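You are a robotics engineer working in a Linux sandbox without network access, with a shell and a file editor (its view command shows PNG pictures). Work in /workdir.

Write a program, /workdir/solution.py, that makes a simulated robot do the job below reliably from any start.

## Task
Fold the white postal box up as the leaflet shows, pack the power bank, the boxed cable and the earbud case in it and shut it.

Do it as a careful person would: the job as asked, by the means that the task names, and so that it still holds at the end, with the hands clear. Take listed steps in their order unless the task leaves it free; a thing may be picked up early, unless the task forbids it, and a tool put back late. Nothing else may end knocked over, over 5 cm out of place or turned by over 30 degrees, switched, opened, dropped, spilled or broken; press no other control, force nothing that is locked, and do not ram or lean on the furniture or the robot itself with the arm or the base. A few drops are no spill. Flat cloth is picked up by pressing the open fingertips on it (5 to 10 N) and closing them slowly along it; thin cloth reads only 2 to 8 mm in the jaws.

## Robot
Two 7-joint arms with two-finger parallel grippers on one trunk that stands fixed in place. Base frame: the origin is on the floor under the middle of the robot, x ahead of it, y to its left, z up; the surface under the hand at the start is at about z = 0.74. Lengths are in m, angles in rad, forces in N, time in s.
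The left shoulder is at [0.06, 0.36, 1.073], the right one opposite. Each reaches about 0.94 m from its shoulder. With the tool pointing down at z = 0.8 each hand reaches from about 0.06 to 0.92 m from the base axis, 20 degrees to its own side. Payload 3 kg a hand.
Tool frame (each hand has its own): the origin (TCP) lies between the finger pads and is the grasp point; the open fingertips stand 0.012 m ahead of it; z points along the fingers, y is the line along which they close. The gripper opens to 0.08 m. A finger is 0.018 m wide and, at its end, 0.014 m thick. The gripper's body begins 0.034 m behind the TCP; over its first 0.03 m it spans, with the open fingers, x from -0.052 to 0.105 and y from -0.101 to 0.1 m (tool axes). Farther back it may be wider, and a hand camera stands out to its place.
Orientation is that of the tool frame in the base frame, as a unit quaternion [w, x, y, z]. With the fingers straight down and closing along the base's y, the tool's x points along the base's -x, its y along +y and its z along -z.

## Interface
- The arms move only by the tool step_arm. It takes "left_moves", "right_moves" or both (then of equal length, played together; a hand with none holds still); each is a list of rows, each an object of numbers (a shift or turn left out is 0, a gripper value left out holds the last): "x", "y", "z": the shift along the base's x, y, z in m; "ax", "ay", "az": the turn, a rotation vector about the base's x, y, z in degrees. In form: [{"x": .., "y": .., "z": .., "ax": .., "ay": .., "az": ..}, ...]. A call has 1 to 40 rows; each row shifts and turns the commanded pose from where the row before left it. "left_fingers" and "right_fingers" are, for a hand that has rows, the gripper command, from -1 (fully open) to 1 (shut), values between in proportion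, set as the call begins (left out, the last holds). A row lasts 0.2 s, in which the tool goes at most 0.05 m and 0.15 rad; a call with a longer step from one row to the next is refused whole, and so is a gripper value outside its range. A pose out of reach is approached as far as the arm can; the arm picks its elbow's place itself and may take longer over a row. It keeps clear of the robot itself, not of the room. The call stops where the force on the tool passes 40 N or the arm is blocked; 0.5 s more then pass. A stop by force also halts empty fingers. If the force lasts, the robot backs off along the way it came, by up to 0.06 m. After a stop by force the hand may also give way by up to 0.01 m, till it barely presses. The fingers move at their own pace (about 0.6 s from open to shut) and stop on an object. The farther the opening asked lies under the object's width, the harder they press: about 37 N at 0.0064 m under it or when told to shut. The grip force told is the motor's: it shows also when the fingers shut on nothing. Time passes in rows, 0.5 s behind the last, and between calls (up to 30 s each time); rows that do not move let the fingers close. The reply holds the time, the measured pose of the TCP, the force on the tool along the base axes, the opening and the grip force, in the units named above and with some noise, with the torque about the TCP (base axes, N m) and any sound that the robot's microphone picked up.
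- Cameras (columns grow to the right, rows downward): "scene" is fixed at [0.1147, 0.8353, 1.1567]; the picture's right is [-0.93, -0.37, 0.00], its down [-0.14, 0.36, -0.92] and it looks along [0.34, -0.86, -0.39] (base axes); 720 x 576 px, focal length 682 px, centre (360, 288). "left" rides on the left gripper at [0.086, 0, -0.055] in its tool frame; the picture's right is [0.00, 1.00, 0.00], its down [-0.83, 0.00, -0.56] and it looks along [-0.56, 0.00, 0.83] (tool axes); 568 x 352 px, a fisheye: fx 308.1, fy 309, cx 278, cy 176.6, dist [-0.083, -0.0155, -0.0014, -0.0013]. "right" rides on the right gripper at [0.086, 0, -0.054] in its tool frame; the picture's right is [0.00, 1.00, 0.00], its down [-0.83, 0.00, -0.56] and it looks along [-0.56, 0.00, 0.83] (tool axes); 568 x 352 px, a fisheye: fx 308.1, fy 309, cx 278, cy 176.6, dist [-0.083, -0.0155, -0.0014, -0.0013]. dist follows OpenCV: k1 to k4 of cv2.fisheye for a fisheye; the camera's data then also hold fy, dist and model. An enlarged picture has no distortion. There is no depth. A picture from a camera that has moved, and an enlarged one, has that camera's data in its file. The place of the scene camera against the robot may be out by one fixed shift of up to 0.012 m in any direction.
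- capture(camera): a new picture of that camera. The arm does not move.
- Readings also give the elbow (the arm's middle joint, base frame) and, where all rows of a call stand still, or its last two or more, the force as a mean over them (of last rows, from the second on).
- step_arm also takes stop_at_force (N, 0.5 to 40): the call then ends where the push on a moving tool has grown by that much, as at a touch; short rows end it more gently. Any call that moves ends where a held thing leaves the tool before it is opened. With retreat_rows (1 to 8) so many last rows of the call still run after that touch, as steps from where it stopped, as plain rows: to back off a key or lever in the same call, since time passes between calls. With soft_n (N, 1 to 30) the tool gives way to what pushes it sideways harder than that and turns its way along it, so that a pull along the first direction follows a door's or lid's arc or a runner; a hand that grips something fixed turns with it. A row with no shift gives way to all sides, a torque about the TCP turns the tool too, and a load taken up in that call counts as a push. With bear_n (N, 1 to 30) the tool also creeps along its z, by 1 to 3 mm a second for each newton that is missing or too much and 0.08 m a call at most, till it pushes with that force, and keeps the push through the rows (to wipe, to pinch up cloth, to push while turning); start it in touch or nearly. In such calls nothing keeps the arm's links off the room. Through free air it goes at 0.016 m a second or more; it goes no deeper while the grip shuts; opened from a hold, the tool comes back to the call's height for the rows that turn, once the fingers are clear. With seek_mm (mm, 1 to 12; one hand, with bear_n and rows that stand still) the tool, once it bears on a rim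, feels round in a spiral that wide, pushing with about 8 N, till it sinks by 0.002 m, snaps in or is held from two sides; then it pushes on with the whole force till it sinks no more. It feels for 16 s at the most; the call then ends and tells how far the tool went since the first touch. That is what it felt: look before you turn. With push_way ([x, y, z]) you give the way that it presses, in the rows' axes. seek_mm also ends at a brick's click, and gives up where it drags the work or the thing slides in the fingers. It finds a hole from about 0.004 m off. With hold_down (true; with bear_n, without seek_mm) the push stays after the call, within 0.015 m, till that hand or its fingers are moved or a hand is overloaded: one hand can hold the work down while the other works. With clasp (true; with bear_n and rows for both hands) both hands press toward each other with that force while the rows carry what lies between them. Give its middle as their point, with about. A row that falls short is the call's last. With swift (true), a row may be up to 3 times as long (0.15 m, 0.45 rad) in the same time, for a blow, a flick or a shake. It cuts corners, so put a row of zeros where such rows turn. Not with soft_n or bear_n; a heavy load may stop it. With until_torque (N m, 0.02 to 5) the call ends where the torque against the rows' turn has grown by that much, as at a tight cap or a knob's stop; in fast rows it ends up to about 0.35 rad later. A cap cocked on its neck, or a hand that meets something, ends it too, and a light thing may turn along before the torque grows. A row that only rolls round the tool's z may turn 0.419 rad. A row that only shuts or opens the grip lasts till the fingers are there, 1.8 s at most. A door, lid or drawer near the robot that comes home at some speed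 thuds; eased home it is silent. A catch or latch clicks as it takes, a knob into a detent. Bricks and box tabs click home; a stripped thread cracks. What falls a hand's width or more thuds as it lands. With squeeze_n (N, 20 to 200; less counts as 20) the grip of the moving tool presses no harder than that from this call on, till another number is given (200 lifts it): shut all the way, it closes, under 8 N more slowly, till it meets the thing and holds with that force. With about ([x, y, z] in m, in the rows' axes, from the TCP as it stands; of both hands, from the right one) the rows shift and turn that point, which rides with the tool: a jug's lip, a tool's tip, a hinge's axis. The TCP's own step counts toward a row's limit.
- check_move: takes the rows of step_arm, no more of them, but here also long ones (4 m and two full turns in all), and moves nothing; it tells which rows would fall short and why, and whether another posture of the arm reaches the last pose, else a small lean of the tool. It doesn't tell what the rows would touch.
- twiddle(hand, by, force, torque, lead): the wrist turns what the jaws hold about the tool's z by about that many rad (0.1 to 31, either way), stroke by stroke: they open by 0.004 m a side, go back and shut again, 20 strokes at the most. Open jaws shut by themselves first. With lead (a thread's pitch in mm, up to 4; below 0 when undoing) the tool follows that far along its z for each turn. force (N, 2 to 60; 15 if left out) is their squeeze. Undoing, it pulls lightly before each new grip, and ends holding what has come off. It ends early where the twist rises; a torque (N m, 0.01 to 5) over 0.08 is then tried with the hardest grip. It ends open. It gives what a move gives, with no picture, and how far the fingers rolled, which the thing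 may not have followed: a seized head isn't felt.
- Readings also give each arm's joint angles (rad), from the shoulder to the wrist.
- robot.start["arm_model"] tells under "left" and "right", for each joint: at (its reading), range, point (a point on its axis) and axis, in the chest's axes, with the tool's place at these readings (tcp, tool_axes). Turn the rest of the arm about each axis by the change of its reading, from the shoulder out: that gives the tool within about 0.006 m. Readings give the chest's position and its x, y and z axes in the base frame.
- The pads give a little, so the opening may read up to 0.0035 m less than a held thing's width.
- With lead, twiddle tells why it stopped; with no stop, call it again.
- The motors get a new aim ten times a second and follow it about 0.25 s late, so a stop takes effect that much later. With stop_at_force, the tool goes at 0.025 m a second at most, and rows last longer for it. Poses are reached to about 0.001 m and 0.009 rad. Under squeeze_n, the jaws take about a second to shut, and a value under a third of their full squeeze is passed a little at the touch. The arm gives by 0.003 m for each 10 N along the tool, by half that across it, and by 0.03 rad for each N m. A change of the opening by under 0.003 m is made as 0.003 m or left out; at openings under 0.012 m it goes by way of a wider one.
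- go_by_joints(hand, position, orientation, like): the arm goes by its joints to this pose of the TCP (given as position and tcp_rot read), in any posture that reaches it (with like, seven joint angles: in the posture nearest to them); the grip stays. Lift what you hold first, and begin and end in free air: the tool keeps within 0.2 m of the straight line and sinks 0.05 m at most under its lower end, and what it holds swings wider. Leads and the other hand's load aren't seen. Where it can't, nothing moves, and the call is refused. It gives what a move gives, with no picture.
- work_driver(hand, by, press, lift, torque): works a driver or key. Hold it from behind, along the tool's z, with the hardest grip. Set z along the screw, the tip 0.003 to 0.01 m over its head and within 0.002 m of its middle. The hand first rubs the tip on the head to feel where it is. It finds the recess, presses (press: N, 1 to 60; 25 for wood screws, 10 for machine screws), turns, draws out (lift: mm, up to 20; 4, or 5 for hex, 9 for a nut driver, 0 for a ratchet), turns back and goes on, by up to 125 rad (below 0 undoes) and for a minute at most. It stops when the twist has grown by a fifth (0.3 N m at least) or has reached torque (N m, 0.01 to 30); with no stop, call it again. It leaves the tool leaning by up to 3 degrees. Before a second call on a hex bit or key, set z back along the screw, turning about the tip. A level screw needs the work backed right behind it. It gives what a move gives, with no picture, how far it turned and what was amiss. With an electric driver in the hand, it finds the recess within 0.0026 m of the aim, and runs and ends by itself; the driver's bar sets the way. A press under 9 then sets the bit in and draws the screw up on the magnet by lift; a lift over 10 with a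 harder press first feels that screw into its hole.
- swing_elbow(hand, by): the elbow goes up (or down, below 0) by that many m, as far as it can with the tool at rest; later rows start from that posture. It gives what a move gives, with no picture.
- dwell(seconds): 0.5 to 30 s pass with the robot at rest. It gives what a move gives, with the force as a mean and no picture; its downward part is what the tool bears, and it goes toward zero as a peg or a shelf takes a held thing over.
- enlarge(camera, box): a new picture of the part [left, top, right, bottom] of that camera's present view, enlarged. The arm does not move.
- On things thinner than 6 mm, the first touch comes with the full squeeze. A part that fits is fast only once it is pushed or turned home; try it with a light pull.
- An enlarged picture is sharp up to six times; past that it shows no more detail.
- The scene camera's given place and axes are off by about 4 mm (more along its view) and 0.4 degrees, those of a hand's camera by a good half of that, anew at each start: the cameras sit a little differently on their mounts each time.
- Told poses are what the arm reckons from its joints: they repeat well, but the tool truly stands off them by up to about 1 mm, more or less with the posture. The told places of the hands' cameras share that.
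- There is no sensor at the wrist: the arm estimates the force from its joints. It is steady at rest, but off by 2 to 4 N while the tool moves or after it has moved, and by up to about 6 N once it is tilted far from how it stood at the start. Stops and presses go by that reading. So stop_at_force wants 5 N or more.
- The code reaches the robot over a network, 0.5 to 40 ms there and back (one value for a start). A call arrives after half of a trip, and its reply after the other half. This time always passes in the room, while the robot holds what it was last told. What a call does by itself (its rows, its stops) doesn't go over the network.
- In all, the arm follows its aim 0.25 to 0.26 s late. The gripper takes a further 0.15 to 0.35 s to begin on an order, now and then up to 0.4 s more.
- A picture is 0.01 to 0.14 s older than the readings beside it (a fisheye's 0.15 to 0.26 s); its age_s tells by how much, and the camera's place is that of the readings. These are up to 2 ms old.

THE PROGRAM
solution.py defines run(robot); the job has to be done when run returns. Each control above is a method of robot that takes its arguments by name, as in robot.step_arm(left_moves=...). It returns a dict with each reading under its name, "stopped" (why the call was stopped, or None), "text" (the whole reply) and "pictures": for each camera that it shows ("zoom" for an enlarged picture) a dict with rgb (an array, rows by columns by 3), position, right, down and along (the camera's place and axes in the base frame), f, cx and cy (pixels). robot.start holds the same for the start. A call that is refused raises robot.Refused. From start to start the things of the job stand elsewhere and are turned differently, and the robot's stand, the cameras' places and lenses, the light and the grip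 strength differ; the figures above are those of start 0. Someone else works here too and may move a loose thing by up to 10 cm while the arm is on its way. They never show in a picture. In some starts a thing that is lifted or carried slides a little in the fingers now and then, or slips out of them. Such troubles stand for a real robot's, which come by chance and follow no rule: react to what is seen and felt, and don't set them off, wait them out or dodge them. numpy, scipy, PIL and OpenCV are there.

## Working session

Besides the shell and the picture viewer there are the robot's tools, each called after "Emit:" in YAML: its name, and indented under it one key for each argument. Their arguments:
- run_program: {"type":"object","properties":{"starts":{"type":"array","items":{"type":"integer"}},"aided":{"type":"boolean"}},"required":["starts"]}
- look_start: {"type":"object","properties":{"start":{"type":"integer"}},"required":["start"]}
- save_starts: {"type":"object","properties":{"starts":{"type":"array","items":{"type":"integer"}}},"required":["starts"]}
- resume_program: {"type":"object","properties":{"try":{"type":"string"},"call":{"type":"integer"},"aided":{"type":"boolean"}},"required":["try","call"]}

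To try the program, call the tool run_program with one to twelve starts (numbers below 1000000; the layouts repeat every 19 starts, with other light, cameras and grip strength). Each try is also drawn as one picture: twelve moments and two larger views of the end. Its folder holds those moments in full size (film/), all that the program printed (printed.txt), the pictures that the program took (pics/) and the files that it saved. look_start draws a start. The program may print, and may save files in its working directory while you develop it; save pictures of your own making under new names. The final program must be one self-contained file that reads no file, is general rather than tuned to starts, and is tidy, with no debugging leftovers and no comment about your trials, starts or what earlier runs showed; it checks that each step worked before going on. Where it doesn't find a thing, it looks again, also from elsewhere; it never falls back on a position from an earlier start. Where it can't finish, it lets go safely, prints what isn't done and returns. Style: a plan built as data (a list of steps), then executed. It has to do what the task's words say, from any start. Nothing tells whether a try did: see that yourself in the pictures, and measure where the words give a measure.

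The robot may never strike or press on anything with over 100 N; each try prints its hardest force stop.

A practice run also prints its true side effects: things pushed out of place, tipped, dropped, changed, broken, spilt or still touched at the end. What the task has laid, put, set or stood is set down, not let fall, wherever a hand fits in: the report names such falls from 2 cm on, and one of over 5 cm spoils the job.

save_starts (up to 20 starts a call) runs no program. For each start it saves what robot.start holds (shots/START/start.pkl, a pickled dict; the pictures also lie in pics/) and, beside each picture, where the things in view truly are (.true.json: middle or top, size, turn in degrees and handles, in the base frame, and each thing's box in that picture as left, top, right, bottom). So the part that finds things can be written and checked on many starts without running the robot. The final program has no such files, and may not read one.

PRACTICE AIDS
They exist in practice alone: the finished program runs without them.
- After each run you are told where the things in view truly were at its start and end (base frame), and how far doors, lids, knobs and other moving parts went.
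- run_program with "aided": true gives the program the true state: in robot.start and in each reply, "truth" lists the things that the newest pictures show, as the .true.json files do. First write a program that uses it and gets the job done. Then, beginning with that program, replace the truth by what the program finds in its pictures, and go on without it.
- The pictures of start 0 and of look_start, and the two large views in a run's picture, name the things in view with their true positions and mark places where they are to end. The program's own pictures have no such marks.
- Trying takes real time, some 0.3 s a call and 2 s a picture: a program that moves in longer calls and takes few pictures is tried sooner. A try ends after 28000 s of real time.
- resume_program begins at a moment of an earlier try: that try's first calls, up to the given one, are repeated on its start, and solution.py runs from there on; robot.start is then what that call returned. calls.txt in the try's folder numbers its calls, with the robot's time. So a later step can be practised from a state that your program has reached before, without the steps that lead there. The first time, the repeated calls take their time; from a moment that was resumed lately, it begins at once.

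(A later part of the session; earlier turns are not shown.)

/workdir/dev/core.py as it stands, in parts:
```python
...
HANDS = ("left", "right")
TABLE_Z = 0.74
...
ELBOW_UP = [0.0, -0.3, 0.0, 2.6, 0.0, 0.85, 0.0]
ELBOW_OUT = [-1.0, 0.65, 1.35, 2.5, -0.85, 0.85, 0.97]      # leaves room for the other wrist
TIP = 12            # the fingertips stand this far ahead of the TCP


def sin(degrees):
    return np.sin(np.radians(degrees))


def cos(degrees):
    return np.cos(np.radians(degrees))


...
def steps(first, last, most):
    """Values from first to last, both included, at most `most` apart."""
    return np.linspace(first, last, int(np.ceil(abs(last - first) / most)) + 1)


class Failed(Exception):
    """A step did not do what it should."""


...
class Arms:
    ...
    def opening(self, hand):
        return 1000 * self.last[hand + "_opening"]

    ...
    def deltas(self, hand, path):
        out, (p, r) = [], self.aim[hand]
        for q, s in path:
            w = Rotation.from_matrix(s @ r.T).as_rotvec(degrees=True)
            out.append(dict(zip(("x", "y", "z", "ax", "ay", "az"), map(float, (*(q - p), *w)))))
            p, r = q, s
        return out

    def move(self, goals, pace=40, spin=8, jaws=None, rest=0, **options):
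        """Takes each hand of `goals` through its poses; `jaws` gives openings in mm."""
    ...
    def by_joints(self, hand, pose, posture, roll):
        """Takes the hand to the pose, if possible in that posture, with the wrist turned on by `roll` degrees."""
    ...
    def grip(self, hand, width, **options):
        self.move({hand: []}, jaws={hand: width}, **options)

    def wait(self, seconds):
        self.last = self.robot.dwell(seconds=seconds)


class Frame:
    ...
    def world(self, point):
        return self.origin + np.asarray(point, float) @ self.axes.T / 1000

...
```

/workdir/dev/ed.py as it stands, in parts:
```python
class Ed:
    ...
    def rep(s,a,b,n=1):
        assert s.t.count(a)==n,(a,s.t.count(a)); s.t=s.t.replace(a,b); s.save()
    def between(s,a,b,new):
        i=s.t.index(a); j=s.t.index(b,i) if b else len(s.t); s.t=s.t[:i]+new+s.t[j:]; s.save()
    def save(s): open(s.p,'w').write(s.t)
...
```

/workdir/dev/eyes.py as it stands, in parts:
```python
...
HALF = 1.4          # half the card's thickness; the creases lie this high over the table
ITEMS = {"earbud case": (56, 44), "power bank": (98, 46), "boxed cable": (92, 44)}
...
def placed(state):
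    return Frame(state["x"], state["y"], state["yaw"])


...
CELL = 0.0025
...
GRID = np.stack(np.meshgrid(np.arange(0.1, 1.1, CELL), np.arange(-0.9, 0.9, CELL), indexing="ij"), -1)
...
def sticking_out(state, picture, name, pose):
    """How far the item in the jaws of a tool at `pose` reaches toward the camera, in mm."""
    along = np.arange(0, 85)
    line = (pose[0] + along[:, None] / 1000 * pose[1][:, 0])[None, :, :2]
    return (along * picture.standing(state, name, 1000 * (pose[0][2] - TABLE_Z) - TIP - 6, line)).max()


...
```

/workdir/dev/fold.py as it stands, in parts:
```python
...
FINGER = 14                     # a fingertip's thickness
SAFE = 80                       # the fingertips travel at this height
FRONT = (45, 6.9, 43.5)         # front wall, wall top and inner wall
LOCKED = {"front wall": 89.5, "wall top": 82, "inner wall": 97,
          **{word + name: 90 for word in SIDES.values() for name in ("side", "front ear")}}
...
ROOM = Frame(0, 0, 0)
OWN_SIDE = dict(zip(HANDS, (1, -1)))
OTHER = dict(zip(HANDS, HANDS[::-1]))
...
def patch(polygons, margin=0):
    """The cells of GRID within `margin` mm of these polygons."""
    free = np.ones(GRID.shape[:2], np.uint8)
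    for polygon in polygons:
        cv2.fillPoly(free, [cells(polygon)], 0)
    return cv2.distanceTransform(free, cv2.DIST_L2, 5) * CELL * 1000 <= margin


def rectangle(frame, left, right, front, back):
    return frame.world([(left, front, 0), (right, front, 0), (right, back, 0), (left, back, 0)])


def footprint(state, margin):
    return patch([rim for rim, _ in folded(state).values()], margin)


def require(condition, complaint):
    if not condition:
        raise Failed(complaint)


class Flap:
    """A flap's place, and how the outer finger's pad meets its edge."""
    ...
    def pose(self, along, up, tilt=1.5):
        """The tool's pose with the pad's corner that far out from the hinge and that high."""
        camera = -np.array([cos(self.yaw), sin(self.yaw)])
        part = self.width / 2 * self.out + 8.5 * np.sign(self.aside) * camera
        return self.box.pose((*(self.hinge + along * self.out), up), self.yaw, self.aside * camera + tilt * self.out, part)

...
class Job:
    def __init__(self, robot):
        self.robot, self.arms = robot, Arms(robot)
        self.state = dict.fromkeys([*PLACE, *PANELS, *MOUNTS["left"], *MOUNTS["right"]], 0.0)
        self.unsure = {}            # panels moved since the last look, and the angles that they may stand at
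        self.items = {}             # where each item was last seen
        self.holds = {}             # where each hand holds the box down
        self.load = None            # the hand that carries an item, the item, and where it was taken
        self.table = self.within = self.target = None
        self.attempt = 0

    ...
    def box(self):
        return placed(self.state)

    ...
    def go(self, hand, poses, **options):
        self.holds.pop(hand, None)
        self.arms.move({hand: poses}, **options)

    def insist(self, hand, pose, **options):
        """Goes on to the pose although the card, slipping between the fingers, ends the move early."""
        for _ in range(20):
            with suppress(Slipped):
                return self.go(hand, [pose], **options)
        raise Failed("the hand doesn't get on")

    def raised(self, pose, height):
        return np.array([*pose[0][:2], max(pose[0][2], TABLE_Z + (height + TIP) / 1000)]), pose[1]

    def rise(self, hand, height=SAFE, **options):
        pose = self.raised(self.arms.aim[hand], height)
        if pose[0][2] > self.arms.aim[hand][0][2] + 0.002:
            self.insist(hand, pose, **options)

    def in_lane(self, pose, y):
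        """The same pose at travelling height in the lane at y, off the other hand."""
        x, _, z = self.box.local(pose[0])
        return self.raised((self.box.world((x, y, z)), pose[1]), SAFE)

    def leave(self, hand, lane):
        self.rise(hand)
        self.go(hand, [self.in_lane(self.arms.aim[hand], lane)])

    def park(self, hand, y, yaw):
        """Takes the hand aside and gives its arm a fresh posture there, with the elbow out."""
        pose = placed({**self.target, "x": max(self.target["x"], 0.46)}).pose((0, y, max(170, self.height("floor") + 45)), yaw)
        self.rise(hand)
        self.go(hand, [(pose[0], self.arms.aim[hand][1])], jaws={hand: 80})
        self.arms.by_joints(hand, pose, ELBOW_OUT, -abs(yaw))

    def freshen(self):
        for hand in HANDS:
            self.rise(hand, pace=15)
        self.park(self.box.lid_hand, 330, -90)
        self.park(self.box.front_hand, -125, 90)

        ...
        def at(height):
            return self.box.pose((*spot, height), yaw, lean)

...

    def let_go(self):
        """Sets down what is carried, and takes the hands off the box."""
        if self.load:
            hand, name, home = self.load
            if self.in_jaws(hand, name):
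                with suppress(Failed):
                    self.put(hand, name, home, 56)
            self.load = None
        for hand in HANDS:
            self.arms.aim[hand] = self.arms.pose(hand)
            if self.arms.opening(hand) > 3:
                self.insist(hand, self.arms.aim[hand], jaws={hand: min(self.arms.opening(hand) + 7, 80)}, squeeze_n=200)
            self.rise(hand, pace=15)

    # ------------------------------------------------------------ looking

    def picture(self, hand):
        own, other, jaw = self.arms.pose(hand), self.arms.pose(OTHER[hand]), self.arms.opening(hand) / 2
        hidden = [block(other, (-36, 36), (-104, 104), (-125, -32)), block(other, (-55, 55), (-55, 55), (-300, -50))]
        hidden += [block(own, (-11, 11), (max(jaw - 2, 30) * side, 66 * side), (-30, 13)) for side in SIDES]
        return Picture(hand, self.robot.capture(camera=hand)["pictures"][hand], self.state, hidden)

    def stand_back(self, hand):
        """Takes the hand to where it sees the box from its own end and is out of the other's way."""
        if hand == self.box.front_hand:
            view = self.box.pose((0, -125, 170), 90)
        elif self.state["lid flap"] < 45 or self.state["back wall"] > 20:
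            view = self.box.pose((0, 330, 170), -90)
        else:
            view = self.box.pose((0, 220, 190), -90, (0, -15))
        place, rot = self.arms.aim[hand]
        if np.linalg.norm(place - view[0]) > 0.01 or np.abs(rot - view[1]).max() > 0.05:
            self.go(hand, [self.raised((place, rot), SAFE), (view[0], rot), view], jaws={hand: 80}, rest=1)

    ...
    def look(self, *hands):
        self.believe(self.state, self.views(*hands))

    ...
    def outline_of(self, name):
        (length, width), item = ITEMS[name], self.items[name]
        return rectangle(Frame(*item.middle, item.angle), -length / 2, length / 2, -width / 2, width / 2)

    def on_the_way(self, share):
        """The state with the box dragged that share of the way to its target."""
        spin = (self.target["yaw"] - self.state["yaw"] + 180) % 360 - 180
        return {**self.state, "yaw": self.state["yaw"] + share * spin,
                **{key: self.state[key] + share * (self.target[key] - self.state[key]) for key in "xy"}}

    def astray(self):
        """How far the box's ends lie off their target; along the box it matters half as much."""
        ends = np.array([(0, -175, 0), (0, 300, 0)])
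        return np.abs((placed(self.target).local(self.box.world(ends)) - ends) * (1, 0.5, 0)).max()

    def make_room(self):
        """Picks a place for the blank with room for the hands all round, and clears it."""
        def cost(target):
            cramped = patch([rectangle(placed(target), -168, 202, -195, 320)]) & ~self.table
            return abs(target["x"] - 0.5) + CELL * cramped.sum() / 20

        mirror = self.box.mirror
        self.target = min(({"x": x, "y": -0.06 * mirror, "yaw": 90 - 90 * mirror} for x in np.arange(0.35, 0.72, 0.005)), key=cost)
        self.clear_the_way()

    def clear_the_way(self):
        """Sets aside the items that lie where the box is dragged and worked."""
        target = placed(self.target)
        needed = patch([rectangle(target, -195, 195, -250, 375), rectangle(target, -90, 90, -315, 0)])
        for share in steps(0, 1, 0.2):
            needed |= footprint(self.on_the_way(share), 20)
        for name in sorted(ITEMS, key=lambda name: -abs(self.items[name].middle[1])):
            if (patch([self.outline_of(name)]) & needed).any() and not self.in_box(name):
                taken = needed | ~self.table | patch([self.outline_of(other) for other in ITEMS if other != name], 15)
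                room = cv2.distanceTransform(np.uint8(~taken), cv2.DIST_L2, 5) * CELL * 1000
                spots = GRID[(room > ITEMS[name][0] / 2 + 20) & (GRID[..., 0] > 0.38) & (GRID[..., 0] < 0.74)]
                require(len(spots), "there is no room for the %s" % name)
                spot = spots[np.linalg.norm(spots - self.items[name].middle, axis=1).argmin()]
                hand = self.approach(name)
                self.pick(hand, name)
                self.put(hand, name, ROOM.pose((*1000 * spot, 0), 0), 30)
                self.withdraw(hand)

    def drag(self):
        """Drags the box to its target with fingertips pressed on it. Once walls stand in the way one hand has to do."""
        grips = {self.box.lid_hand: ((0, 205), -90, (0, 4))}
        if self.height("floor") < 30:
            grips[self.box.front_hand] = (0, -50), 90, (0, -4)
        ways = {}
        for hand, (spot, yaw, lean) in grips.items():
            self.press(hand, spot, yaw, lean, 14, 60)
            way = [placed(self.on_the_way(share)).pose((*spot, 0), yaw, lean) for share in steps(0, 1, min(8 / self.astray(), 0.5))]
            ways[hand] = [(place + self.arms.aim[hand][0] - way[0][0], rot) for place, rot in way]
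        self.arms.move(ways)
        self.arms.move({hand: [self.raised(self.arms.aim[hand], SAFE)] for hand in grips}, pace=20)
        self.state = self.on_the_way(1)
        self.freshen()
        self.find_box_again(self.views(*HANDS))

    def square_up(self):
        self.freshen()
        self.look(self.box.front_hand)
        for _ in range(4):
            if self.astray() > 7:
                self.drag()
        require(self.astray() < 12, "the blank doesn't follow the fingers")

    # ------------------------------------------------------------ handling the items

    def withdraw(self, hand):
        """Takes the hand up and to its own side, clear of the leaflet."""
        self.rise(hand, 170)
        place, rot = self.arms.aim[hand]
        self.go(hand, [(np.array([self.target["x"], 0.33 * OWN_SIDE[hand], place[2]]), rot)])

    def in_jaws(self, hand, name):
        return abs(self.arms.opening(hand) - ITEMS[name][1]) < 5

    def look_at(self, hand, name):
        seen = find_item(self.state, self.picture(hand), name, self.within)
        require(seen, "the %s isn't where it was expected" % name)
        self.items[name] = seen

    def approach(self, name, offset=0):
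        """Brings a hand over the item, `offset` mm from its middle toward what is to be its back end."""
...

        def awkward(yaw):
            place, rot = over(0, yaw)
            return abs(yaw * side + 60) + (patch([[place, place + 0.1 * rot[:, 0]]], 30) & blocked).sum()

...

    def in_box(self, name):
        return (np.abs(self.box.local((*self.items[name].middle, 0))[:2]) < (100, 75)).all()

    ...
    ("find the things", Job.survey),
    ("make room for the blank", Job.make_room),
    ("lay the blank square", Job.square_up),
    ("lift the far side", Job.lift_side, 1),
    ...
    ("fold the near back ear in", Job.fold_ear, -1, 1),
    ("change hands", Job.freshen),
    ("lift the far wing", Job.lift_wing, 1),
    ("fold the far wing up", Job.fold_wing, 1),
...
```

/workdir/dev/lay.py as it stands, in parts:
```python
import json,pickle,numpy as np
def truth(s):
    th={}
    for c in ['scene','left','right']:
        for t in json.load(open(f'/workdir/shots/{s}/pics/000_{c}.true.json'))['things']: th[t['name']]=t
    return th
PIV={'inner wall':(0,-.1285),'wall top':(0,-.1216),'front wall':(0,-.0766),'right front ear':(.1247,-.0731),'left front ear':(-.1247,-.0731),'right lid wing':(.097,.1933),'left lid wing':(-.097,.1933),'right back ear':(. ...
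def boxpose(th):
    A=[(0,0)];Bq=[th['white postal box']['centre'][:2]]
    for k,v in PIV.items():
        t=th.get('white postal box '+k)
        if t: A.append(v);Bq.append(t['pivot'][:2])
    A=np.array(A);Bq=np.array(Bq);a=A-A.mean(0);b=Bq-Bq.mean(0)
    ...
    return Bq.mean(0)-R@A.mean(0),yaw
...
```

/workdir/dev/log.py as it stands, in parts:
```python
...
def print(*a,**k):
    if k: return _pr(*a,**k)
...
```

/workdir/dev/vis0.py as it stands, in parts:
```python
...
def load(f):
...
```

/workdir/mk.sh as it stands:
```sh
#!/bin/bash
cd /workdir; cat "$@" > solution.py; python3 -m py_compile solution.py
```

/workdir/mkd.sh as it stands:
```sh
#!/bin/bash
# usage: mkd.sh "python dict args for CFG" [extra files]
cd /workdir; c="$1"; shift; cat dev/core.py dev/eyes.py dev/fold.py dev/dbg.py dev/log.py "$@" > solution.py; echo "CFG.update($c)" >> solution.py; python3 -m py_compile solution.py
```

```bash
cd /workdir && cat > /tmp/t.py <<'E'

def run(robot):
    job=Job(robot); a=job.arms
    hand='right'; sh=np.array([60,-360.])
    a.by_joints(hand,ROOM.pose((400,-330,170),60),ELBOW_UP,-60)
    print(np.round(a.last['right_joint angles'],2))
    first=True
    for ang in (36,0,-25):
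        u=np.array([cos(ang),sin(ang)])
        for r in (260,235,215,195):
            o=[]
            for mode in ('low','lean'):
                P=sh+r*u; Q=sh+310*u
                L=u*np.degrees((320-r)/220)
                if mode=='low': poses=[ROOM.pose((*Q,150),60),ROOM.pose((*Q,32),60),ROOM.pose((*P,32),60),ROOM.pose((*P,6),60),ROOM.pose((*P,30),60),ROOM.pose((*Q,36),60),ROOM.pose((500,-380,36),0)]
                else: poses=[ROOM.pose((*P,150),60,L),ROOM.pose((*P,60),60,L),ROOM.pose((*P,28),60),ROOM.pose((*P,6),60),ROOM.pose((*P,16),60),ROOM.pose((*P,50),60,L),ROOM.pose((500,-380,36),0)]
                res=robot.check_move(right_moves=a.deltas(hand,poses))
                if first: print(res); first=False
                o.append(res['text'][:150])
            print(ang,r,*o,sep=' | ')
E
./mk.sh dev/core.py dev/eyes.py dev/fold.py /tmp/t.py
```

```text
(no output)
```

Emit:
run_program:
  starts: [9]
  aided: true

```text
start 9: the program ran to its end; ended at 3 s after 25 calls; force stops 0; side effects: none; picture: runs/099_start9/film.png
truly, at the start (base frame, m): white postal box middle [0.372, 0.027, 0.741], turned -6.0 degrees; power bank middle [0.45, 0.487, 0.75], turned 154.0 degrees; white postal box inside top [0.372, 0.029, 0.743], turned -6.0 degrees; boxed cable middle [0.369, -0.252, 0.75], turned 57.0 degrees; earbud case middle [0.249, -0.221, 0.75], turned -21.0 degrees; box leaflet middle [0.663, 0.137, 0.873], turned -91.0 degrees; white postal box right lid wing middle [0.507, 0.21, 0.741], turned to 0.0 degrees (shut 90.0, open 0.0); white postal box right back ear middle [0.506, 0.112, 0.741], turned to 0.0 degrees (shut 90.0, open 0.0); white postal box lid flap middle [0.404, 0.308, 0.741], turned to 0.0 degrees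 (shut 90.0, open 0.0); white postal box lid middle [0.394, 0.219, 0.741], turned to 0.0 degrees (shut 90.0, open 0.0); white postal box back wall middle [0.383, 0.126, 0.741], turned to -0.0 degrees (shut 90.0, open 0.0); white postal box right front ear middle [0.484, -0.088, 0.741], turned to -0.0 degrees (shut 90.0, open 0.0); white postal box right side middle [0.495, 0.013, 0.741], turned to 0.0 degrees (shut 90.0, open 0.0); white postal box left lid wing middle [0.28, 0.235, 0.741], turned to 0.0 degrees (shut 90.0, open 0.0); white postal box inner wall middle [0.355, -0.122, 0.741], turned to 0.0 degrees (shut 90.0, open 0.0); white postal box wall top middle [0.358, -0.097, 0.741], turned to -0.0 degrees (shut 90.0, open 0.0)
truly, at the end (base frame, m): white postal box middle [0.372, 0.027, 0.741], turned -6.0 degrees; power bank middle [0.45, 0.487, 0.75], turned 154.0 degrees; white postal box inside top [0.372, 0.029, 0.743], turned -6.0 degrees; boxed cable middle [0.369, -0.252, 0.75], turned 57.0 degrees; earbud case middle [0.249, -0.221, 0.75], turned -21.0 degrees; box leaflet middle [0.663, 0.137, 0.873], turned -91.0 degrees; white postal box inner wall middle [0.355, -0.122, 0.741], turned to 0.0 degrees (shut 90.0, open 0.0); white postal box right lid wing middle [0.507, 0.21, 0.741], turned to 0.0 degrees (shut 90.0, open 0.0); white postal box wall top middle [0.358, -0.097, 0.741], turned to -0.0 degrees (shut 90.0, open 0.0); white postal box right front ear middle [0.484, -0.088, 0.741], turned to -0.0 degrees (shut 90.0, open 0.0); white postal box front wall middle [0.361, -0.071, 0.741], turned to -0.0 degrees (shut 90.0, open 0.0); white postal box right back ear middle [0.506, 0.112, 0.741], turned to 0.0 degrees (shut 90.0, open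 0.0); white postal box lid flap middle [0.404, 0.308, 0.741], turned to 0.0 degrees (shut 90.0, open 0.0); white postal box lid middle [0.394, 0.219, 0.741], turned to 0.0 degrees (shut 90.0, open 0.0); white postal box left front ear middle [0.237, -0.06, 0.741], turned to -0.0 degrees (shut 90.0, open 0.0); white postal box back wall middle [0.383, 0.126, 0.741], turned to -0.0 degrees (shut 90.0, open 0.0)
truly, parts that move: white postal box right lid wing turns from 90 (shut) to 0 (open) degrees: 0 at the start, 0 to 0 on the way, 0 at the end; white postal box right back ear turns from 90 (shut) to 0 (open) degrees: 0 at the start, 0 to 0 on the way, 0 at the end; white postal box lid flap turns from 90 (shut) to 0 (open) degrees: 0 at the start, 0 to 0 on the way, 0 at the end; white postal box lid turns from 90 (shut) to 0 (open) degrees: 0 at the start, 0 to 0 on the way, 0 at the end; white postal box back wall turns from 90 (shut) to 0 (open) degrees: -0 at the start, -0 to -0 on the way, -0 at the end; white postal box right front ear turns from 90 (shut) to 0 (open) degrees: -0 at the start, -0 to -0 on the way, -0 at the end; white postal box right side turns from 90 (shut) to 0 (open) degrees: 0 at the start, 0 to 0 on the way, 0 at the end; white postal box left lid wing turns from 90 (shut) to 0 (open) degrees: 0 at the start, 0 to 0 on the way, 0 at the end
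, 0.741], 'handles': [[0.405, 0.319, 0.741]], 'moves': 'turns', 'axis': [0.99, -0.11, 0.0], 'pivot': [0.402, 0.29, 0.741], 'now': 0.0, 'shut_open': [90.0, 0.0]}, {'name': 'white postal box lid', 'centre': [0.394, 0.219, 0.741], 'moves': 'turns', 'axis': [0.99, -0.11, 0.0], 'pivot': [0.386, 0.148, 0.741], 'now': 0.0, 'shut_open': [90.0, 0.0]}, {'name': 'white postal box left front ear', 'centre': [0.237, -0.06, 0.741], 'handles': [[0.244, -0.083, 0.741]], 'moves': 'turns', 'axis': [-0.99, 0.11, 0.0], 'pivot': [0.24, -0.031, 0.741], 'now': -0.0, 'shut_open': [90.0, 0.0]}, {'name': 'white postal box back wall', 'centre': [0.383, 0.126, 0.741], 'moves': 'turns', 'axis': [0.99, -0.11, 0.0], 'pivot': [0.381, 0.103, 0.741], 'now': -0.0, 'shut_open': [90.0, 0.0]}], 'pictures': {}}
36 | 260 | every row is in reach | every row is in reach
36 | 235 | every row is in reach | every row is in reach
36 | 215 | every row is in reach | right hand would fall short: row 3 (row 3: joint 4 at its end (1 is at the shoulder); short by 0.006 m and 0.105 rad; another posture of the arm reach
36 | 195 | right hand would fall short: row 4 (row 4: the arm would meet the robot's body; short by 0.017 m and 0.0 rad; another posture of the arm reaches the l | right hand would fall short: row 3, 4, 5, 6 (row 3: joint 4 at its end (1 is at the shoulder); short by 0.012 m and 0.227 rad; another posture of the 
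0 | 260 | every row is in reach | every row is in reach
0 | 235 | every row is in reach | every row is in reach
0 | 215 | every row is in reach | right hand would fall short: row 3 (row 3: joint 4 at its end (1 is at the shoulder); short by 0.006 m and 0.105 rad; another posture of the arm reach
0 | 195 | every row is in reach | right hand would fall short: row 3, 4, 5, 6 (row 3: joint 4 at its end (1 is at the shoulder); short by 0.012 m and 0.227 rad; another posture of the 
-25 | 260 | every row is in reach | every row is in reach
-25 | 235 | every row is in reach | every row is in reach
-25 | 215 | every row is in reach | right hand would fall short: row 3 (row 3: joint 4 at its end (1 is at the shoulder); short by 0.006 m and 0.105 rad; another posture of the arm reach
-25 | 195 | right hand would fall short: row 4 (row 4: the arm would meet the robot's body; short by 0.025 m and 0.0 rad; another posture of the arm reaches the l | right hand would fall short: row 3, 4, 5, 6 (row 3: joint 4 at its end (1 is at the shoulder); short by 0.012 m and 0.227 rad; another posture of the
```

```bash
cd /workdir && ls runs/089_start9/pics | head; python3 - <<'E'
import pickle,sys,numpy as np,json
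sys.path.insert(0,'dev')
from lay import *
d=pickle.load(open('runs/089_start9/st1.pkl','rb')); 
import cv2
t=d['table'].astype(np.uint8)*255
x=0.1+0.0025*np.arange(t.shape[0]); 
for y in (-0.3,-0.1,0,0.05,0.1,0.2,0.25,0.3): 
    c=np.flatnonzero(t[:,int((y+.9)/.0025)]); print(y,x[c.min()],x[c.max()],len(c))
cv2.imwrite('pics/t.png',t[::-1,::-1])
for s in range(19):
    th=truth(s); l=th.get('box leaflet'); print(s,l and (l['centre'],l.get('size'),l['yaw']))
E
```

```text
000_left.json
000_left.png
000_right.json
000_right.png
000_scene.json
000_scene.png
003_left.json
003_left.png
004_right.json
004_right.png
-0.3 0.1925 0.8875 279
-0.1 0.19 0.885 279
0 0.19 0.5650000000000001 151
0.05 0.19 0.5650000000000001 151
0.1 0.19 0.5675 152
0.2 0.19 0.5675 152
0.25 0.19 0.5675 152
0.3 0.19 0.5700000000000001 153
0 ([0.745, 0.115, 0.873], [0.42, 0.193, 0.265], -83.0)
1 ([0.815, 0.132, 0.873], [0.42, 0.193, 0.265], -88.0)
2 ([0.806, 0.161, 0.873], [0.42, 0.193, 0.265], -96.0)
3 None
4 ([0.781, 0.005, 0.873], [0.42, 0.193, 0.265], -85.0)
5 ([0.844, 0.251, 0.873], [0.42, 0.193, 0.265], -95.0)
6 None
7 None
8 ([0.769, -0.101, 0.873], [0.42, 0.193, 0.265], -84.0)
9 ([0.663, 0.137, 0.873], [0.42, 0.193, 0.265], -91.0)
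10 None
11 ([0.794, -0.172, 0.873], [0.42, 0.193, 0.265], -109.0)
12 None
13 None
14 ([0.866, 0.166, 0.873], [0.42, 0.193, 0.265], -100.0)
15 None
16 None
17 None
18 None
```

Emit:
look_start:
  start: 9

```text
clock: 0.0
left_position: [0.5969, 0.2535, 1.0166]
left_tcp_rot: [0.0, 0.0, 1.0, 0.0]
left_force: [0.0, 0.0, 0.0]
left_wrist_torque: [0.0, 0.0, 0.0]
left_opening: 0.0801
left_grasp_force: 0.1
left_joint angles: [0.11, 0.059, 0.087, 2.143, -0.007, 0.941, 0.201]
left_elbow: [0.159, 0.3419, 1.384]
right_position: [0.6359, -0.1729, 1.075]
right_tcp_rot: [0.0, 0.0, 1.0, 0.0]
right_force: [0.0, 0.0, 0.0]
right_wrist_torque: [0.0, 0.0, 0.0]
right_opening: 0.0801
right_grasp_force: 0.0
right_joint angles: [0.227, 0.171, 0.093, 1.84, -0.017, 1.133, 0.326]
right_elbow: [0.1899, -0.322, 1.3699]
chest position: [0.0001, -0.0001, 1.073]
chest axes: [[1.0, 0.0004, 0.0], [-0.0004, 1.0, 0.0], [0.0, 0.0, 1.0]]
pictures: runs/100_start9/pics/000_scene.png, runs/100_start9/pics/000_right.png, runs/100_start9/pics/000_left.png
```

View /workdir/runs/100_start9/pics/000_scene.png

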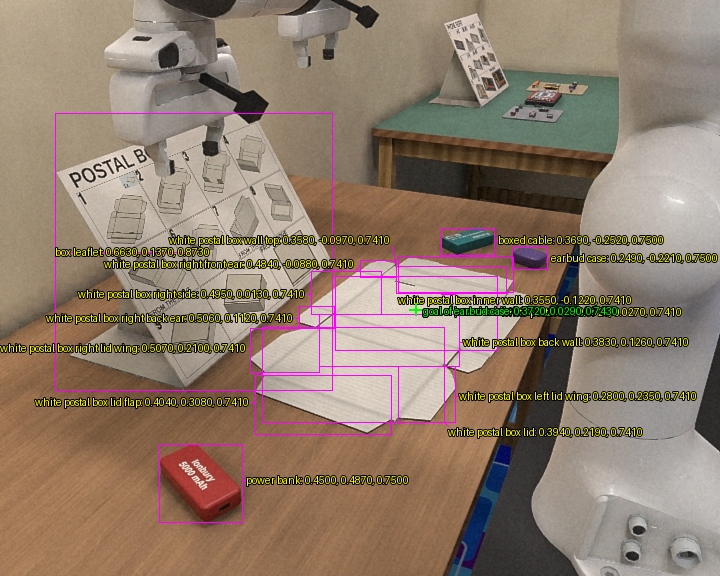

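```bash
cd /workdir && python3 - <<'E'
from PIL import Image
a=[Image.open('runs/089_start9/pics/'+n) for n in ('003_left.png','004_right.png','006_left.png','011_left.png')]
W=Image.new('RGB',(568*2,352*2))
for i,x in enumerate(a): W.paste(x,(568*(i%2),352*(i//2)))
W.save('pics/t.png')
E
```

```text
Traceback (most recent call last):
  File "<stdin>", line 2, in <module>
FileNotFoundError: [Errno 2] No such file or directory: 'runs/089_start9/pics/011_left.png'
```

View /workdir/pics/t.png

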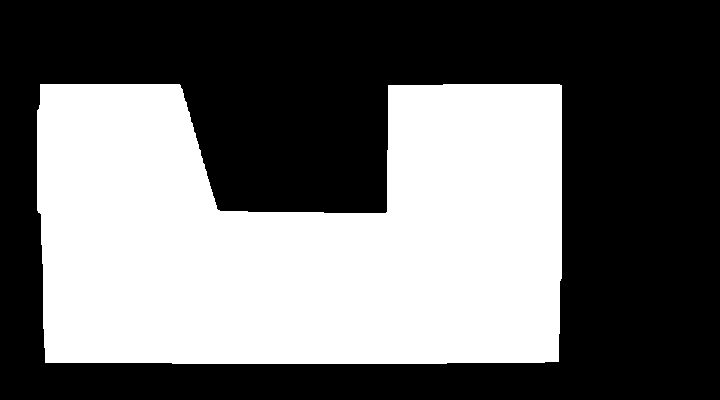

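```bash
cd /workdir && cat > /tmp/t.py <<'E'

def run(robot):
    job=Job(robot); a=job.arms
    job.target={'x':.37,'y':-.06,'yaw':0}; job.state.update(job.target)
    for hand, side in OWN_SIDE.items():
        a.move({hand:[job.raised(a.aim[hand],350), ROOM.pose((450,200*side,350),0)]})
        a.by_joints(hand, ROOM.pose((450, 200 * side, 230), -90 * side), ELBOW_OUT, -90)
    job.freshen()
    def chk(hand,poses):
        t=robot.check_move(**{hand+'_moves':a.deltas(hand,poses)})['text'].split('\n')[0]
        import re
        return 'ok' if 'every row' in t[:12] else re.sub(r'\(1 is at the shoulder\)|.*fall short: |; another.*','',t)[:70]
    for x,y in ((.37,-.06),(.37,0),(.37,.05),(.37,-.12),(.37,-.18),(.40,-.06),(.43,-.06)):
        job.state.update(x=x,y=y); b=job.box; print(x,y)
        f=Flap(b,(-101.6,-52),(-1,0),90,22)
        if y>-.1:
            print('  side',chk('right',[job.in_lane(f.pose(53,SAFE),-120),f.pose(53,SAFE),f.pose(53,0),f.pose(0,45),f.pose(-35,15),job.in_lane(f.pose(10,SAFE),-120)]))
            print('  side low',chk('right',[f.pose(0,SAFE),f.pose(20,50),f.pose(53,25),f.pose(53,0),f.pose(0,45),f.pose(-35,15),job.in_lane(f.pose(10,SAFE),-120)]))
            for end in (-1,1):
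                side=-1
                def behind(a, gap=0, z=11):
                    off = 8.7 * abs(cos(a)) + 13 * abs(sin(a)) + HALF + gap
                    inward, outward = 36 * sin(a) - off * cos(a), 36 * cos(a) + off * sin(a)
                    lean = side * 6 * cos(a), end * 17 * max(sin(a), 0)
                    return b.pose((side * (101.6 - inward), end * (73.1 + outward), z), 0, lean)
                print('  ear',end,chk('right',[job.in_lane(behind(-40, 4, 150), -150), behind(-40, 4, SAFE),behind(-40,4),behind(0),behind(60),behind(150),job.raised(behind(65),SAFE)]))
            f=Flap(b, (18, -76.6), (0, -1), 0, 22, 60)
            print('  front',chk('right',[f.pose(101,SAFE),f.pose(100,0),f.pose(80,50)]))
        if y<0:
            f=Flap(b,(-97,228),(-1,0),-90,22)
            print('  wing',chk('left',[job.in_lane(f.pose(45,SAFE),290),f.pose(45,SAFE),f.pose(45,0),f.pose(0,35),f.pose(-28,15),job.in_lane(f.pose(10,SAFE),290)]))
            print('  wing low',chk('left',[f.pose(-40,SAFE),f.pose(20,50),f.pose(45,25),f.pose(45,0),f.pose(0,35),f.pose(-28,15),f.pose(0,45),job.in_lane(f.pose(-40,SAFE),290)]))
E
./mk.sh dev/core.py dev/eyes.py dev/fold.py /tmp/t.py
```

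```text
(no output)
```

Emit:
run_program:
  starts: [9]
  aided: true

```text
start 9: the program ran to its end; ended at 17 s after 43 calls; force stops 0; side effects: none; picture: runs/101_start9/film.png
truly, at the start (base frame, m): white postal box middle [0.372, 0.027, 0.741], turned -6.0 degrees; power bank middle [0.45, 0.487, 0.75], turned 154.0 degrees; white postal box inside top [0.372, 0.029, 0.743], turned -6.0 degrees; boxed cable middle [0.369, -0.252, 0.75], turned 57.0 degrees; earbud case middle [0.249, -0.221, 0.75], turned -21.0 degrees; box leaflet middle [0.663, 0.137, 0.873], turned -91.0 degrees; white postal box right lid wing middle [0.507, 0.21, 0.741], turned to 0.0 degrees (shut 90.0, open 0.0); white postal box right back ear middle [0.506, 0.112, 0.741], turned to 0.0 degrees (shut 90.0, open 0.0); white postal box lid flap middle [0.404, 0.308, 0.741], turned to 0.0 degrees (shut 90.0, open 0.0); white postal box lid middle [0.394, 0.219, 0.741], turned to 0.0 degrees (shut 90.0, open 0.0); white postal box back wall middle [0.383, 0.126, 0.741], turned to -0.0 degrees (shut 90.0, open 0.0); white postal box right front ear middle [0.484, -0.088, 0.741], turned to -0.0 degrees (shut 90.0, open 0.0); white postal box right side middle [0.495, 0.013, 0.741], turned to 0.0 degrees (shut 90.0, open 0.0); white postal box left lid wing middle [0.28, 0.235, 0.741], turned to 0.0 degrees (shut 90.0, open 0.0); white postal box inner wall middle [0.355, -0.122, 0.741], turned to 0.0 degrees (shut 90.0, open 0.0); white postal box wall top middle [0.358, -0.097, 0.741], turned to -0.0 degrees (shut 90.0, open 0.0)
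truly, at the end (base frame, m): white postal box middle [0.372, 0.027, 0.741], turned -6.0 degrees; power bank middle [0.45, 0.487, 0.75], turned 154.0 degrees; white postal box inside top [0.372, 0.029, 0.743], turned -6.0 degrees; boxed cable middle [0.369, -0.252, 0.75], turned 57.0 degrees; earbud case middle [0.249, -0.221, 0.75], turned -21.0 degrees; white postal box lid flap middle [0.404, 0.308, 0.741], turned to 0.0 degrees (shut 90.0, open 0.0); white postal box right lid wing middle [0.507, 0.21, 0.741], turned to 0.0 degrees (shut 90.0, open 0.0); white postal box lid middle [0.394, 0.219, 0.741], turned to 0.0 degrees (shut 90.0, open 0.0); white postal box right front ear middle [0.484, -0.088, 0.741], turned to -0.0 degrees (shut 90.0, open 0.0); white postal box inner wall middle [0.355, -0.122, 0.741], turned to 0.0 degrees (shut 90.0, open 0.0); white postal box wall top middle [0.358, -0.097, 0.741], turned to -0.0 degrees (shut 90.0, open 0.0); white postal box front wall middle [0.361, -0.071, 0.741], turned to -0.0 degrees (shut 90.0, open 0.0); white postal box back wall middle [0.383, 0.126, 0.741], turned to -0.0 degrees (shut 90.0, open 0.0); white postal box right back ear middle [0.506, 0.112, 0.741], turned to 0.0 degrees (shut 90.0, open 0.0); box leaflet middle [0.663, 0.137, 0.873], turned -91.0 degrees; white postal box left lid wing middle [0.28, 0.235, 0.741], turned to 0.0 degrees (shut 90.0, open 0.0)
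truly, parts that move: white postal box right lid wing turns from 90 (shut) to 0 (open) degrees: 0 at the start, 0 to 0 on the way, 0 at the end; white postal box right back ear turns from 90 (shut) to 0 (open) degrees: 0 at the start, 0 to 0 on the way, 0 at the end; white postal box lid flap turns from 90 (shut) to 0 (open) degrees: 0 at the start, 0 to 0 on the way, 0 at the end; white postal box lid turns from 90 (shut) to 0 (open) degrees: 0 at the start, 0 to 0 on the way, 0 at the end; white postal box back wall turns from 90 (shut) to 0 (open) degrees: -0 at the start, -0 to -0 on the way, -0 at the end; white postal box right front ear turns from 90 (shut) to 0 (open) degrees: -0 at the start, -0 to -0 on the way, -0 at the end; white postal box right side turns from 90 (shut) to 0 (open) degrees: 0 at the start, 0 to 0 on the way, 0 at the end; white postal box left lid wing turns from 90 (shut) to 0 (open) degrees: 0 at the start, 0 to 0 on the way, 0 at the end
0.37 -0.06
  side row 1 (row 1: joint 3, 4 at its end ; short by 0.067 m and 0.105 rad
  side low ok
  ear -1 row 1, 2, 3, 4, 5, 7 (row 1: the arm would meet the robot's body; shor
  ear 1 row 1, 2 (row 1: the arm would meet the robot's body; short by 0.071 m
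  front ok
  wing row 1, 2, 3, 4, 6 (row 1: the arm would meet the robot's body; short b
  wing low ok
0.37 0
  side ok
  side low ok
  ear -1 row 1, 2, 6, 7 (row 1: the arm would meet the robot's body; short by 0
  ear 1 row 1 (row 1: the arm would meet the robot's body; short by 0.03 m and
  front ok
0.37 0.05
  side ok
  side low ok
  ear -1 ok
  ear 1 ok
  front ok
0.37 -0.12
  wing row 1, 2, 3, 4, 6 (row 1: the arm would meet the robot's body; short b
  wing low ok
0.37 -0.18
  wing ok
  wing low ok
0.4 -0.06
  side ok
  side low ok
  ear -1 row 1, 2, 3, 4, 5 (row 1: the arm would meet the robot's body; short b
  ear 1 row 1, 2 (row 1: the arm would meet the robot's body; short by 0.043 m
  front ok
  wing row 1 (row 1: joint 3, 4 at its end ; short by 0.048 m and 0.087 rad
  wing low ok
0.43 -0.06
  side ok
  side low ok
  ear -1 row 1, 2, 6, 7 (row 1: the arm would meet the robot's body; short by 0
  ear 1 row 1 (row 1: the arm would meet the robot's body; short by 0.016 m an
  front ok
  wing ok
  wing low ok
```

```bash
cd /workdir && cp dev/fold.py dev/fold_v6.py && cat > /tmp/e.py <<'E'
exec(open('/workdir/dev/ed.py').read())
c.rep('''TIP = 12            # the fingertips stand this far ahead of the TCP
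''','''TIP = 12            # the fingertips stand this far ahead of the TCP
SHOULDER = (0.06, 0.36)
ELBOW_ROOM = 0.305  # nearer to its shoulder than this, a hand can only stay low over the table
''')
c.rep('''class Failed(Exception):''','''def off_shoulder(place):
    """The shortest shift that gives the elbow room with the hand at `place`."""
    way = np.array([place[0] - SHOULDER[0], place[1] - np.copysign(SHOULDER[1], place[1]), 0])
    return way * max(ELBOW_ROOM / np.linalg.norm(way) - 1, 0)


class Failed(Exception):''')
f.rep('''SAFE = 80                       # the fingertips travel at this height
''','''SAFE = 80                       # the fingertips travel at this height
LOW = 34                        # and at this one close to a shoulder
''')
f.rep('''        self.load = None            # the hand that carries an item, the item, and where it was taken
''','''        self.load = None            # how to put back the item that is being carried
''')
f.between('''    def rise(self, hand, height=SAFE''','''    def in_lane(''','''    def rise(self, hand, height=SAFE, **options):
        shift = off_shoulder(self.arms.aim[hand][0]) * (not self.unsure)
        if shift.any():
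            self.insist(hand, self.raised(self.arms.aim[hand], LOW), **options)
        place, rot = self.raised(self.arms.aim[hand], height)
        if place[2] > self.arms.aim[hand][0][2] + 0.002:
            self.insist(hand, (place + shift, rot), **options)

''')
f.rep('''self.park(self.box.front_hand, -125, 90)''','''self.park(self.box.front_hand, -135, 90)''')
f.rep('''view = self.box.pose((0, -125, 170), 90)''','''view = self.box.pose((0, -135, 170), 90)''')
f.rep('''        self.rise(hand)
        self.go(hand, [at(SAFE)], jaws={hand: width})
        self.go(hand, [at(14)], pace=25)
''','''        hop = 14 if np.linalg.norm(self.arms.aim[hand][0] - at(0)[0]) < 0.03 else SAFE
        self.rise(hand, hop)
        self.go(hand, [at(hop)], jaws={hand: width})
        self.go(hand, [at(14)], pace=25)
''')
f.between('''    def let_go(self):''','''    # ------------------------------------------------------------ looking''','''    def let_go(self):
        """Puts back what is carried, and takes the hands off the box and apart, the higher one first."""
        if self.load and self.in_jaws(*self.load[:2]):
            with suppress(Failed):
                self.put(*self.load)
        self.load = None
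        for hand in sorted(HANDS, key=lambda hand: -self.arms.pose(hand)[0][2]):
            self.arms.aim[hand], opening = self.arms.pose(hand), self.arms.opening(hand)
            if opening > 3:
                self.insist(hand, self.arms.aim[hand], jaws={hand: 80 if self.unsure else min(opening + 7, 80)}, squeeze_n=200)
            self.rise(hand, pace=15)
            place, rot = self.arms.aim[hand]
            place = place + [0, 0.04 * OWN_SIDE[hand], 0]
            self.insist(hand, (place + off_shoulder(place), rot))

''')
f.between('''    def make_room(self):''','''    def drag(self):''','''    def make_room(self, nearest):
        """Picks a place for the box with room for the hands all round, and clears it. `nearest` is
        the point, in the box's axes, where the work to come takes a hand closest to its shoulder."""
        def cost(target):
            cramped = patch([rectangle(placed(target), -168, 202, -195, 320)]) & ~self.table
            squeezed = np.linalg.norm(off_shoulder(placed(target).world((*nearest, 0))))
            return abs(target["x"] - wish["x"]) + abs(target["y"] - wish["y"]) / 2 + CELL * cramped.sum() / 20 + 30 * squeezed

        mirror = self.box.mirror
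        wish = self.target or {"x": 0.5, "y": -0.06 * mirror, "yaw": 90 - 90 * mirror}
        self.target = min(({**wish, "x": x, "y": y * mirror} for x in steps(0.35, 0.72, 0.005) for y in steps(-0.22, 0.08, 0.02)), key=cost)
        self.clear_the_way()

    def clear_the_way(self):
        """Sets aside the items that lie where the box is dragged and worked, or too close to a shoulder."""
        target = placed(self.target)
        needed = patch([rectangle(target, -195, 195, -250, 375), rectangle(target, -90, 90, -315, 0)])
        for share in steps(0, 1, 0.2):
            needed |= footprint(self.on_the_way(share), 20)
        for name in sorted(ITEMS, key=lambda name: -abs(self.items[name].middle[1])):
            in_the_way = (patch([self.outline_of(name)]) & needed).any() or off_shoulder(self.items[name].middle).any()
            if in_the_way and not self.in_box(name):
                taken = needed | ~self.table | patch([self.outline_of(other) for other in ITEMS if other != name], 15)
                room = cv2.distanceTransform(np.uint8(~taken), cv2.DIST_L2, 5) * CELL * 1000
                spots = GRID[(room > ITEMS[name][0] / 2 + 20) & (GRID[..., 0] > 0.39) & (GRID[..., 0] < 0.74)]
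                require(len(spots), "there is no room for the %s" % name)
                spot = spots[np.linalg.norm(spots - self.items[name].middle, axis=1).argmin()]
                hand = self.approach(name)
                self.pick(hand, name, LOW)
                self.put(hand, name, ROOM.pose((*1000 * spot, 0), 0), LOW)
                self.withdraw(hand)

''')
f.between('''    def square_up(self):''','''    # ------------------------------------------------------------ handling the items''','''    def square_up(self, tolerance):
        self.freshen()
        self.look(self.box.front_hand)
        for _ in range(4):
            if self.astray() > tolerance:
                self.drag()
        require(self.astray() < tolerance + 5, "the box doesn't follow the fingers")

''')
f.between('''        def awkward(yaw):''','''    def in_box(self, name):''','''        def beside(height):
            place, rot = over(height, yaw)
            return place + off_shoulder(place), rot

        def awkward(yaw):
            place, rot = over(0, yaw)
            return abs(yaw * side + 60) + (patch([[place, place + 0.1 * rot[:, 0]]], 30) & blocked).sum()

        self.withdraw(OTHER[hand])
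        self.withdraw(hand)
        yaw = min((y for y in self.items[name].angle + np.array([-360, -180, 0, 180]) if -180 < y * side < 60), key=awkward)
        (x, _, _), (place, rot) = self.arms.aim[hand][0], beside(170)
        self.arms.by_joints(hand, (self.arms.aim[hand][0], rot), ELBOW_UP, yaw * side)
        self.go(hand, [(np.array([x, *place[1:]]), rot), beside(150)], jaws={hand: 80}, squeeze_n=200, rest=3)
        self.look_at(hand, name)
        for _ in range(4):
            before, height = self.items[name].middle, LOW if off_shoulder(over(0, yaw)[0]).any() else 60
            self.go(hand, [beside(height), over(height, yaw)], rest=3)
            self.look_at(hand, name)
            if np.linalg.norm(self.items[name].middle - before) < 0.008:
                break
        self.go(hand, [over(height, yaw)], jaws={hand: ITEMS[name][1] + 22})
        return hand

    def pick(self, hand, name, clearance):
        """Takes the item under the hand across its width."""
        place, rot = self.arms.aim[hand]
        foot = np.array([*place[:2], TABLE_Z + TIP / 1000]), rot
        self.go(hand, [self.raised(foot, GRIP)], pace=5, stop_at_force=12)
        self.arms.grip(hand, 0, squeeze_n=20)
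        self.arms.wait(0.5)
        require(self.in_jaws(hand, name), "the %s isn't in the jaws" % name)
        self.load = hand, name, foot, clearance

    def put(self, hand, name, foot, clearance, offset=None):
        """Carries the item with the fingertips at the height of `clearance`, and sets it down over `foot`.
        `offset` tells where along it the item has to be held for that."""
        def over(height):
            return foot[0] + [0, 0, (GRIP + height) / 1000], foot[1]

        length, width = ITEMS[name]
        place, rot = self.raised(self.arms.aim[hand], clearance)
        back = np.array([min(place[0], foot[0][0] + 0.06), *place[1:]])
        path = [self.raised(self.arms.aim[hand], LOW), (place + off_shoulder(place), rot), (back + off_shoulder(back), rot)]
        self.go(hand, [*path, self.raised(foot, clearance)], pace=20, spin=7, rest=2)
        require(self.in_jaws(hand, name), "the %s has slipped out" % name)
        if offset is not None:
            expected = length / 2 - (offset if hand == self.box.lid_hand else -offset)
            reach = sticking_out(self.state, self.picture(hand), name, self.arms.pose(hand))
            require(abs(reach - expected) < 9, "the %s has slid by %.0f mm in the jaws" % (name, reach - expected))
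        try:
            self.go(hand, [over(-2)], pace=5, stop_at_force=7)
        except Failed:
            require(self.arms.pose(hand)[0][2] < over(12)[0][2], "the %s doesn't reach the bottom" % name)
        self.load = None
        self.arms.grip(hand, width + 7, squeeze_n=200)
        self.rise(hand, pace=20)
        self.go(hand, [self.raised(self.arms.aim[hand], 130)], jaws={hand: 80}, rest=2)
        self.look_at(hand, name)

''')
f.rep('''            self.pick(hand, name)
            self.put(hand, name, self.box.pose((x, y + offset, 2 * HALF), 90 if hand == self.box.front_hand else -90), 56, offset)''','''            self.pick(hand, name, 65)
            self.put(hand, name, self.box.pose((x, y + offset, 2 * HALF), 90 if hand == self.box.front_hand else -90), 65, offset)''')
f.rep('''LOW = 34                        # and at this one close to a shoulder
''','''LOW = 34                        # and at this one close to a shoulder
GRIP = 6                        # an item is held with the fingertips this far over its bottom
''')
f.rep('''    ("make room for the blank", Job.make_room),
    ("lay the blank square", Job.square_up),''','''    ("make room for the work on the front", Job.make_room, (-150, -150)),
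    ("lay the blank square", Job.square_up, 7),''')
f.rep('''    ("change hands", Job.freshen),
''','''    ("make room for the work on the lid", Job.make_room, (-65, 372)),
    ("lay the box square", Job.square_up, 20),
''')
E
python3 /tmp/e.py; cat dev/ed.py; grep -n "np.ceil(abs" dev/core.py; python3 -c "
import numpy as np
print(abs(0.72-0.35)/0.005, abs(-0.22-0.08)/0.02)"
```

```text
class Ed:
    def __init__(s,n): s.p='/workdir/dev/%s.py'%n; s.t=open(s.p).read()
    def rep(s,a,b,n=1):
        assert s.t.count(a)==n,(a,s.t.count(a)); s.t=s.t.replace(a,b); s.save()
    def between(s,a,b,new):
        i=s.t.index(a); j=s.t.index(b,i) if b else len(s.t); s.t=s.t[:i]+new+s.t[j:]; s.save()
    def save(s): open(s.p,'w').write(s.t)
c,e,f,l=Ed('core'),Ed('eyes'),Ed('fold'),Ed('log')
36:    return np.linspace(first, last, int(np.ceil(abs(last - first) / most)) + 1)
74.0 15.0
```

```bash
cd /workdir && cat > /tmp/e.py <<'E'
exec(open('/workdir/dev/ed.py').read())
f.rep(" * (not self.unsure)\n","\n")
E
python3 /tmp/e.py; cat > /tmp/a.py <<'E'
import sys,pickle,time,glob
src=''.join(open('/workdir/dev/%s.py'%n).read() for n in ('core','eyes','fold')); exec(src)
for d in sorted(glob.glob('/workdir/runs/08[89]_*/st1.pkl')):
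    j=Job.__new__(Job); j.__dict__.update(pickle.load(open(d,'rb'))); j.clear_the_way=lambda:None
    t=time.process_time(); j.make_room((-150,-150)); a=dict(j.target); j.make_room((-65,372)); print(d,a,j.target,time.process_time()-t)
E
python3 /tmp/a.py | sed 's/np.float64//g'; ./mkd.sh "last=99"
```

```text
/workdir/runs/088_start1/st1.pkl {'x': (0.5), 'y': (-0.06), 'yaw': 0} {'x': (0.5), 'y': (-0.06), 'yaw': 0} 6.467291842
/workdir/runs/088_start14/st1.pkl {'x': (0.51), 'y': (-0.06), 'yaw': 0} {'x': (0.51), 'y': (-0.06), 'yaw': 0} 6.017635483
/workdir/runs/088_start6/st1.pkl {'x': (0.48), 'y': (0.06), 'yaw': 180} {'x': (0.475), 'y': (0.06), 'yaw': 180} 5.338161772000001
/workdir/runs/089_start1/st1.pkl {'x': (0.5), 'y': (-0.06), 'yaw': 0} {'x': (0.5), 'y': (-0.06), 'yaw': 0} 6.541557918000002
/workdir/runs/089_start14/st1.pkl {'x': (0.51), 'y': (-0.06), 'yaw': 0} {'x': (0.51), 'y': (-0.06), 'yaw': 0} 6.362866264000001
/workdir/runs/089_start3/st1.pkl {'x': (0.655), 'y': (-0.06), 'yaw': 0} {'x': (0.655), 'y': (-0.06), 'yaw': 0} 5.687878283999996
/workdir/runs/089_start6/st1.pkl {'x': (0.48), 'y': (0.06), 'yaw': 180} {'x': (0.475), 'y': (0.06), 'yaw': 180} 5.723467776
/workdir/runs/089_start9/st1.pkl {'x': (0.36), 'y': (0.060000000000000026), 'yaw': 0} {'x': (0.36), 'y': (-0.22), 'yaw': 0} 6.499940838999997
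```

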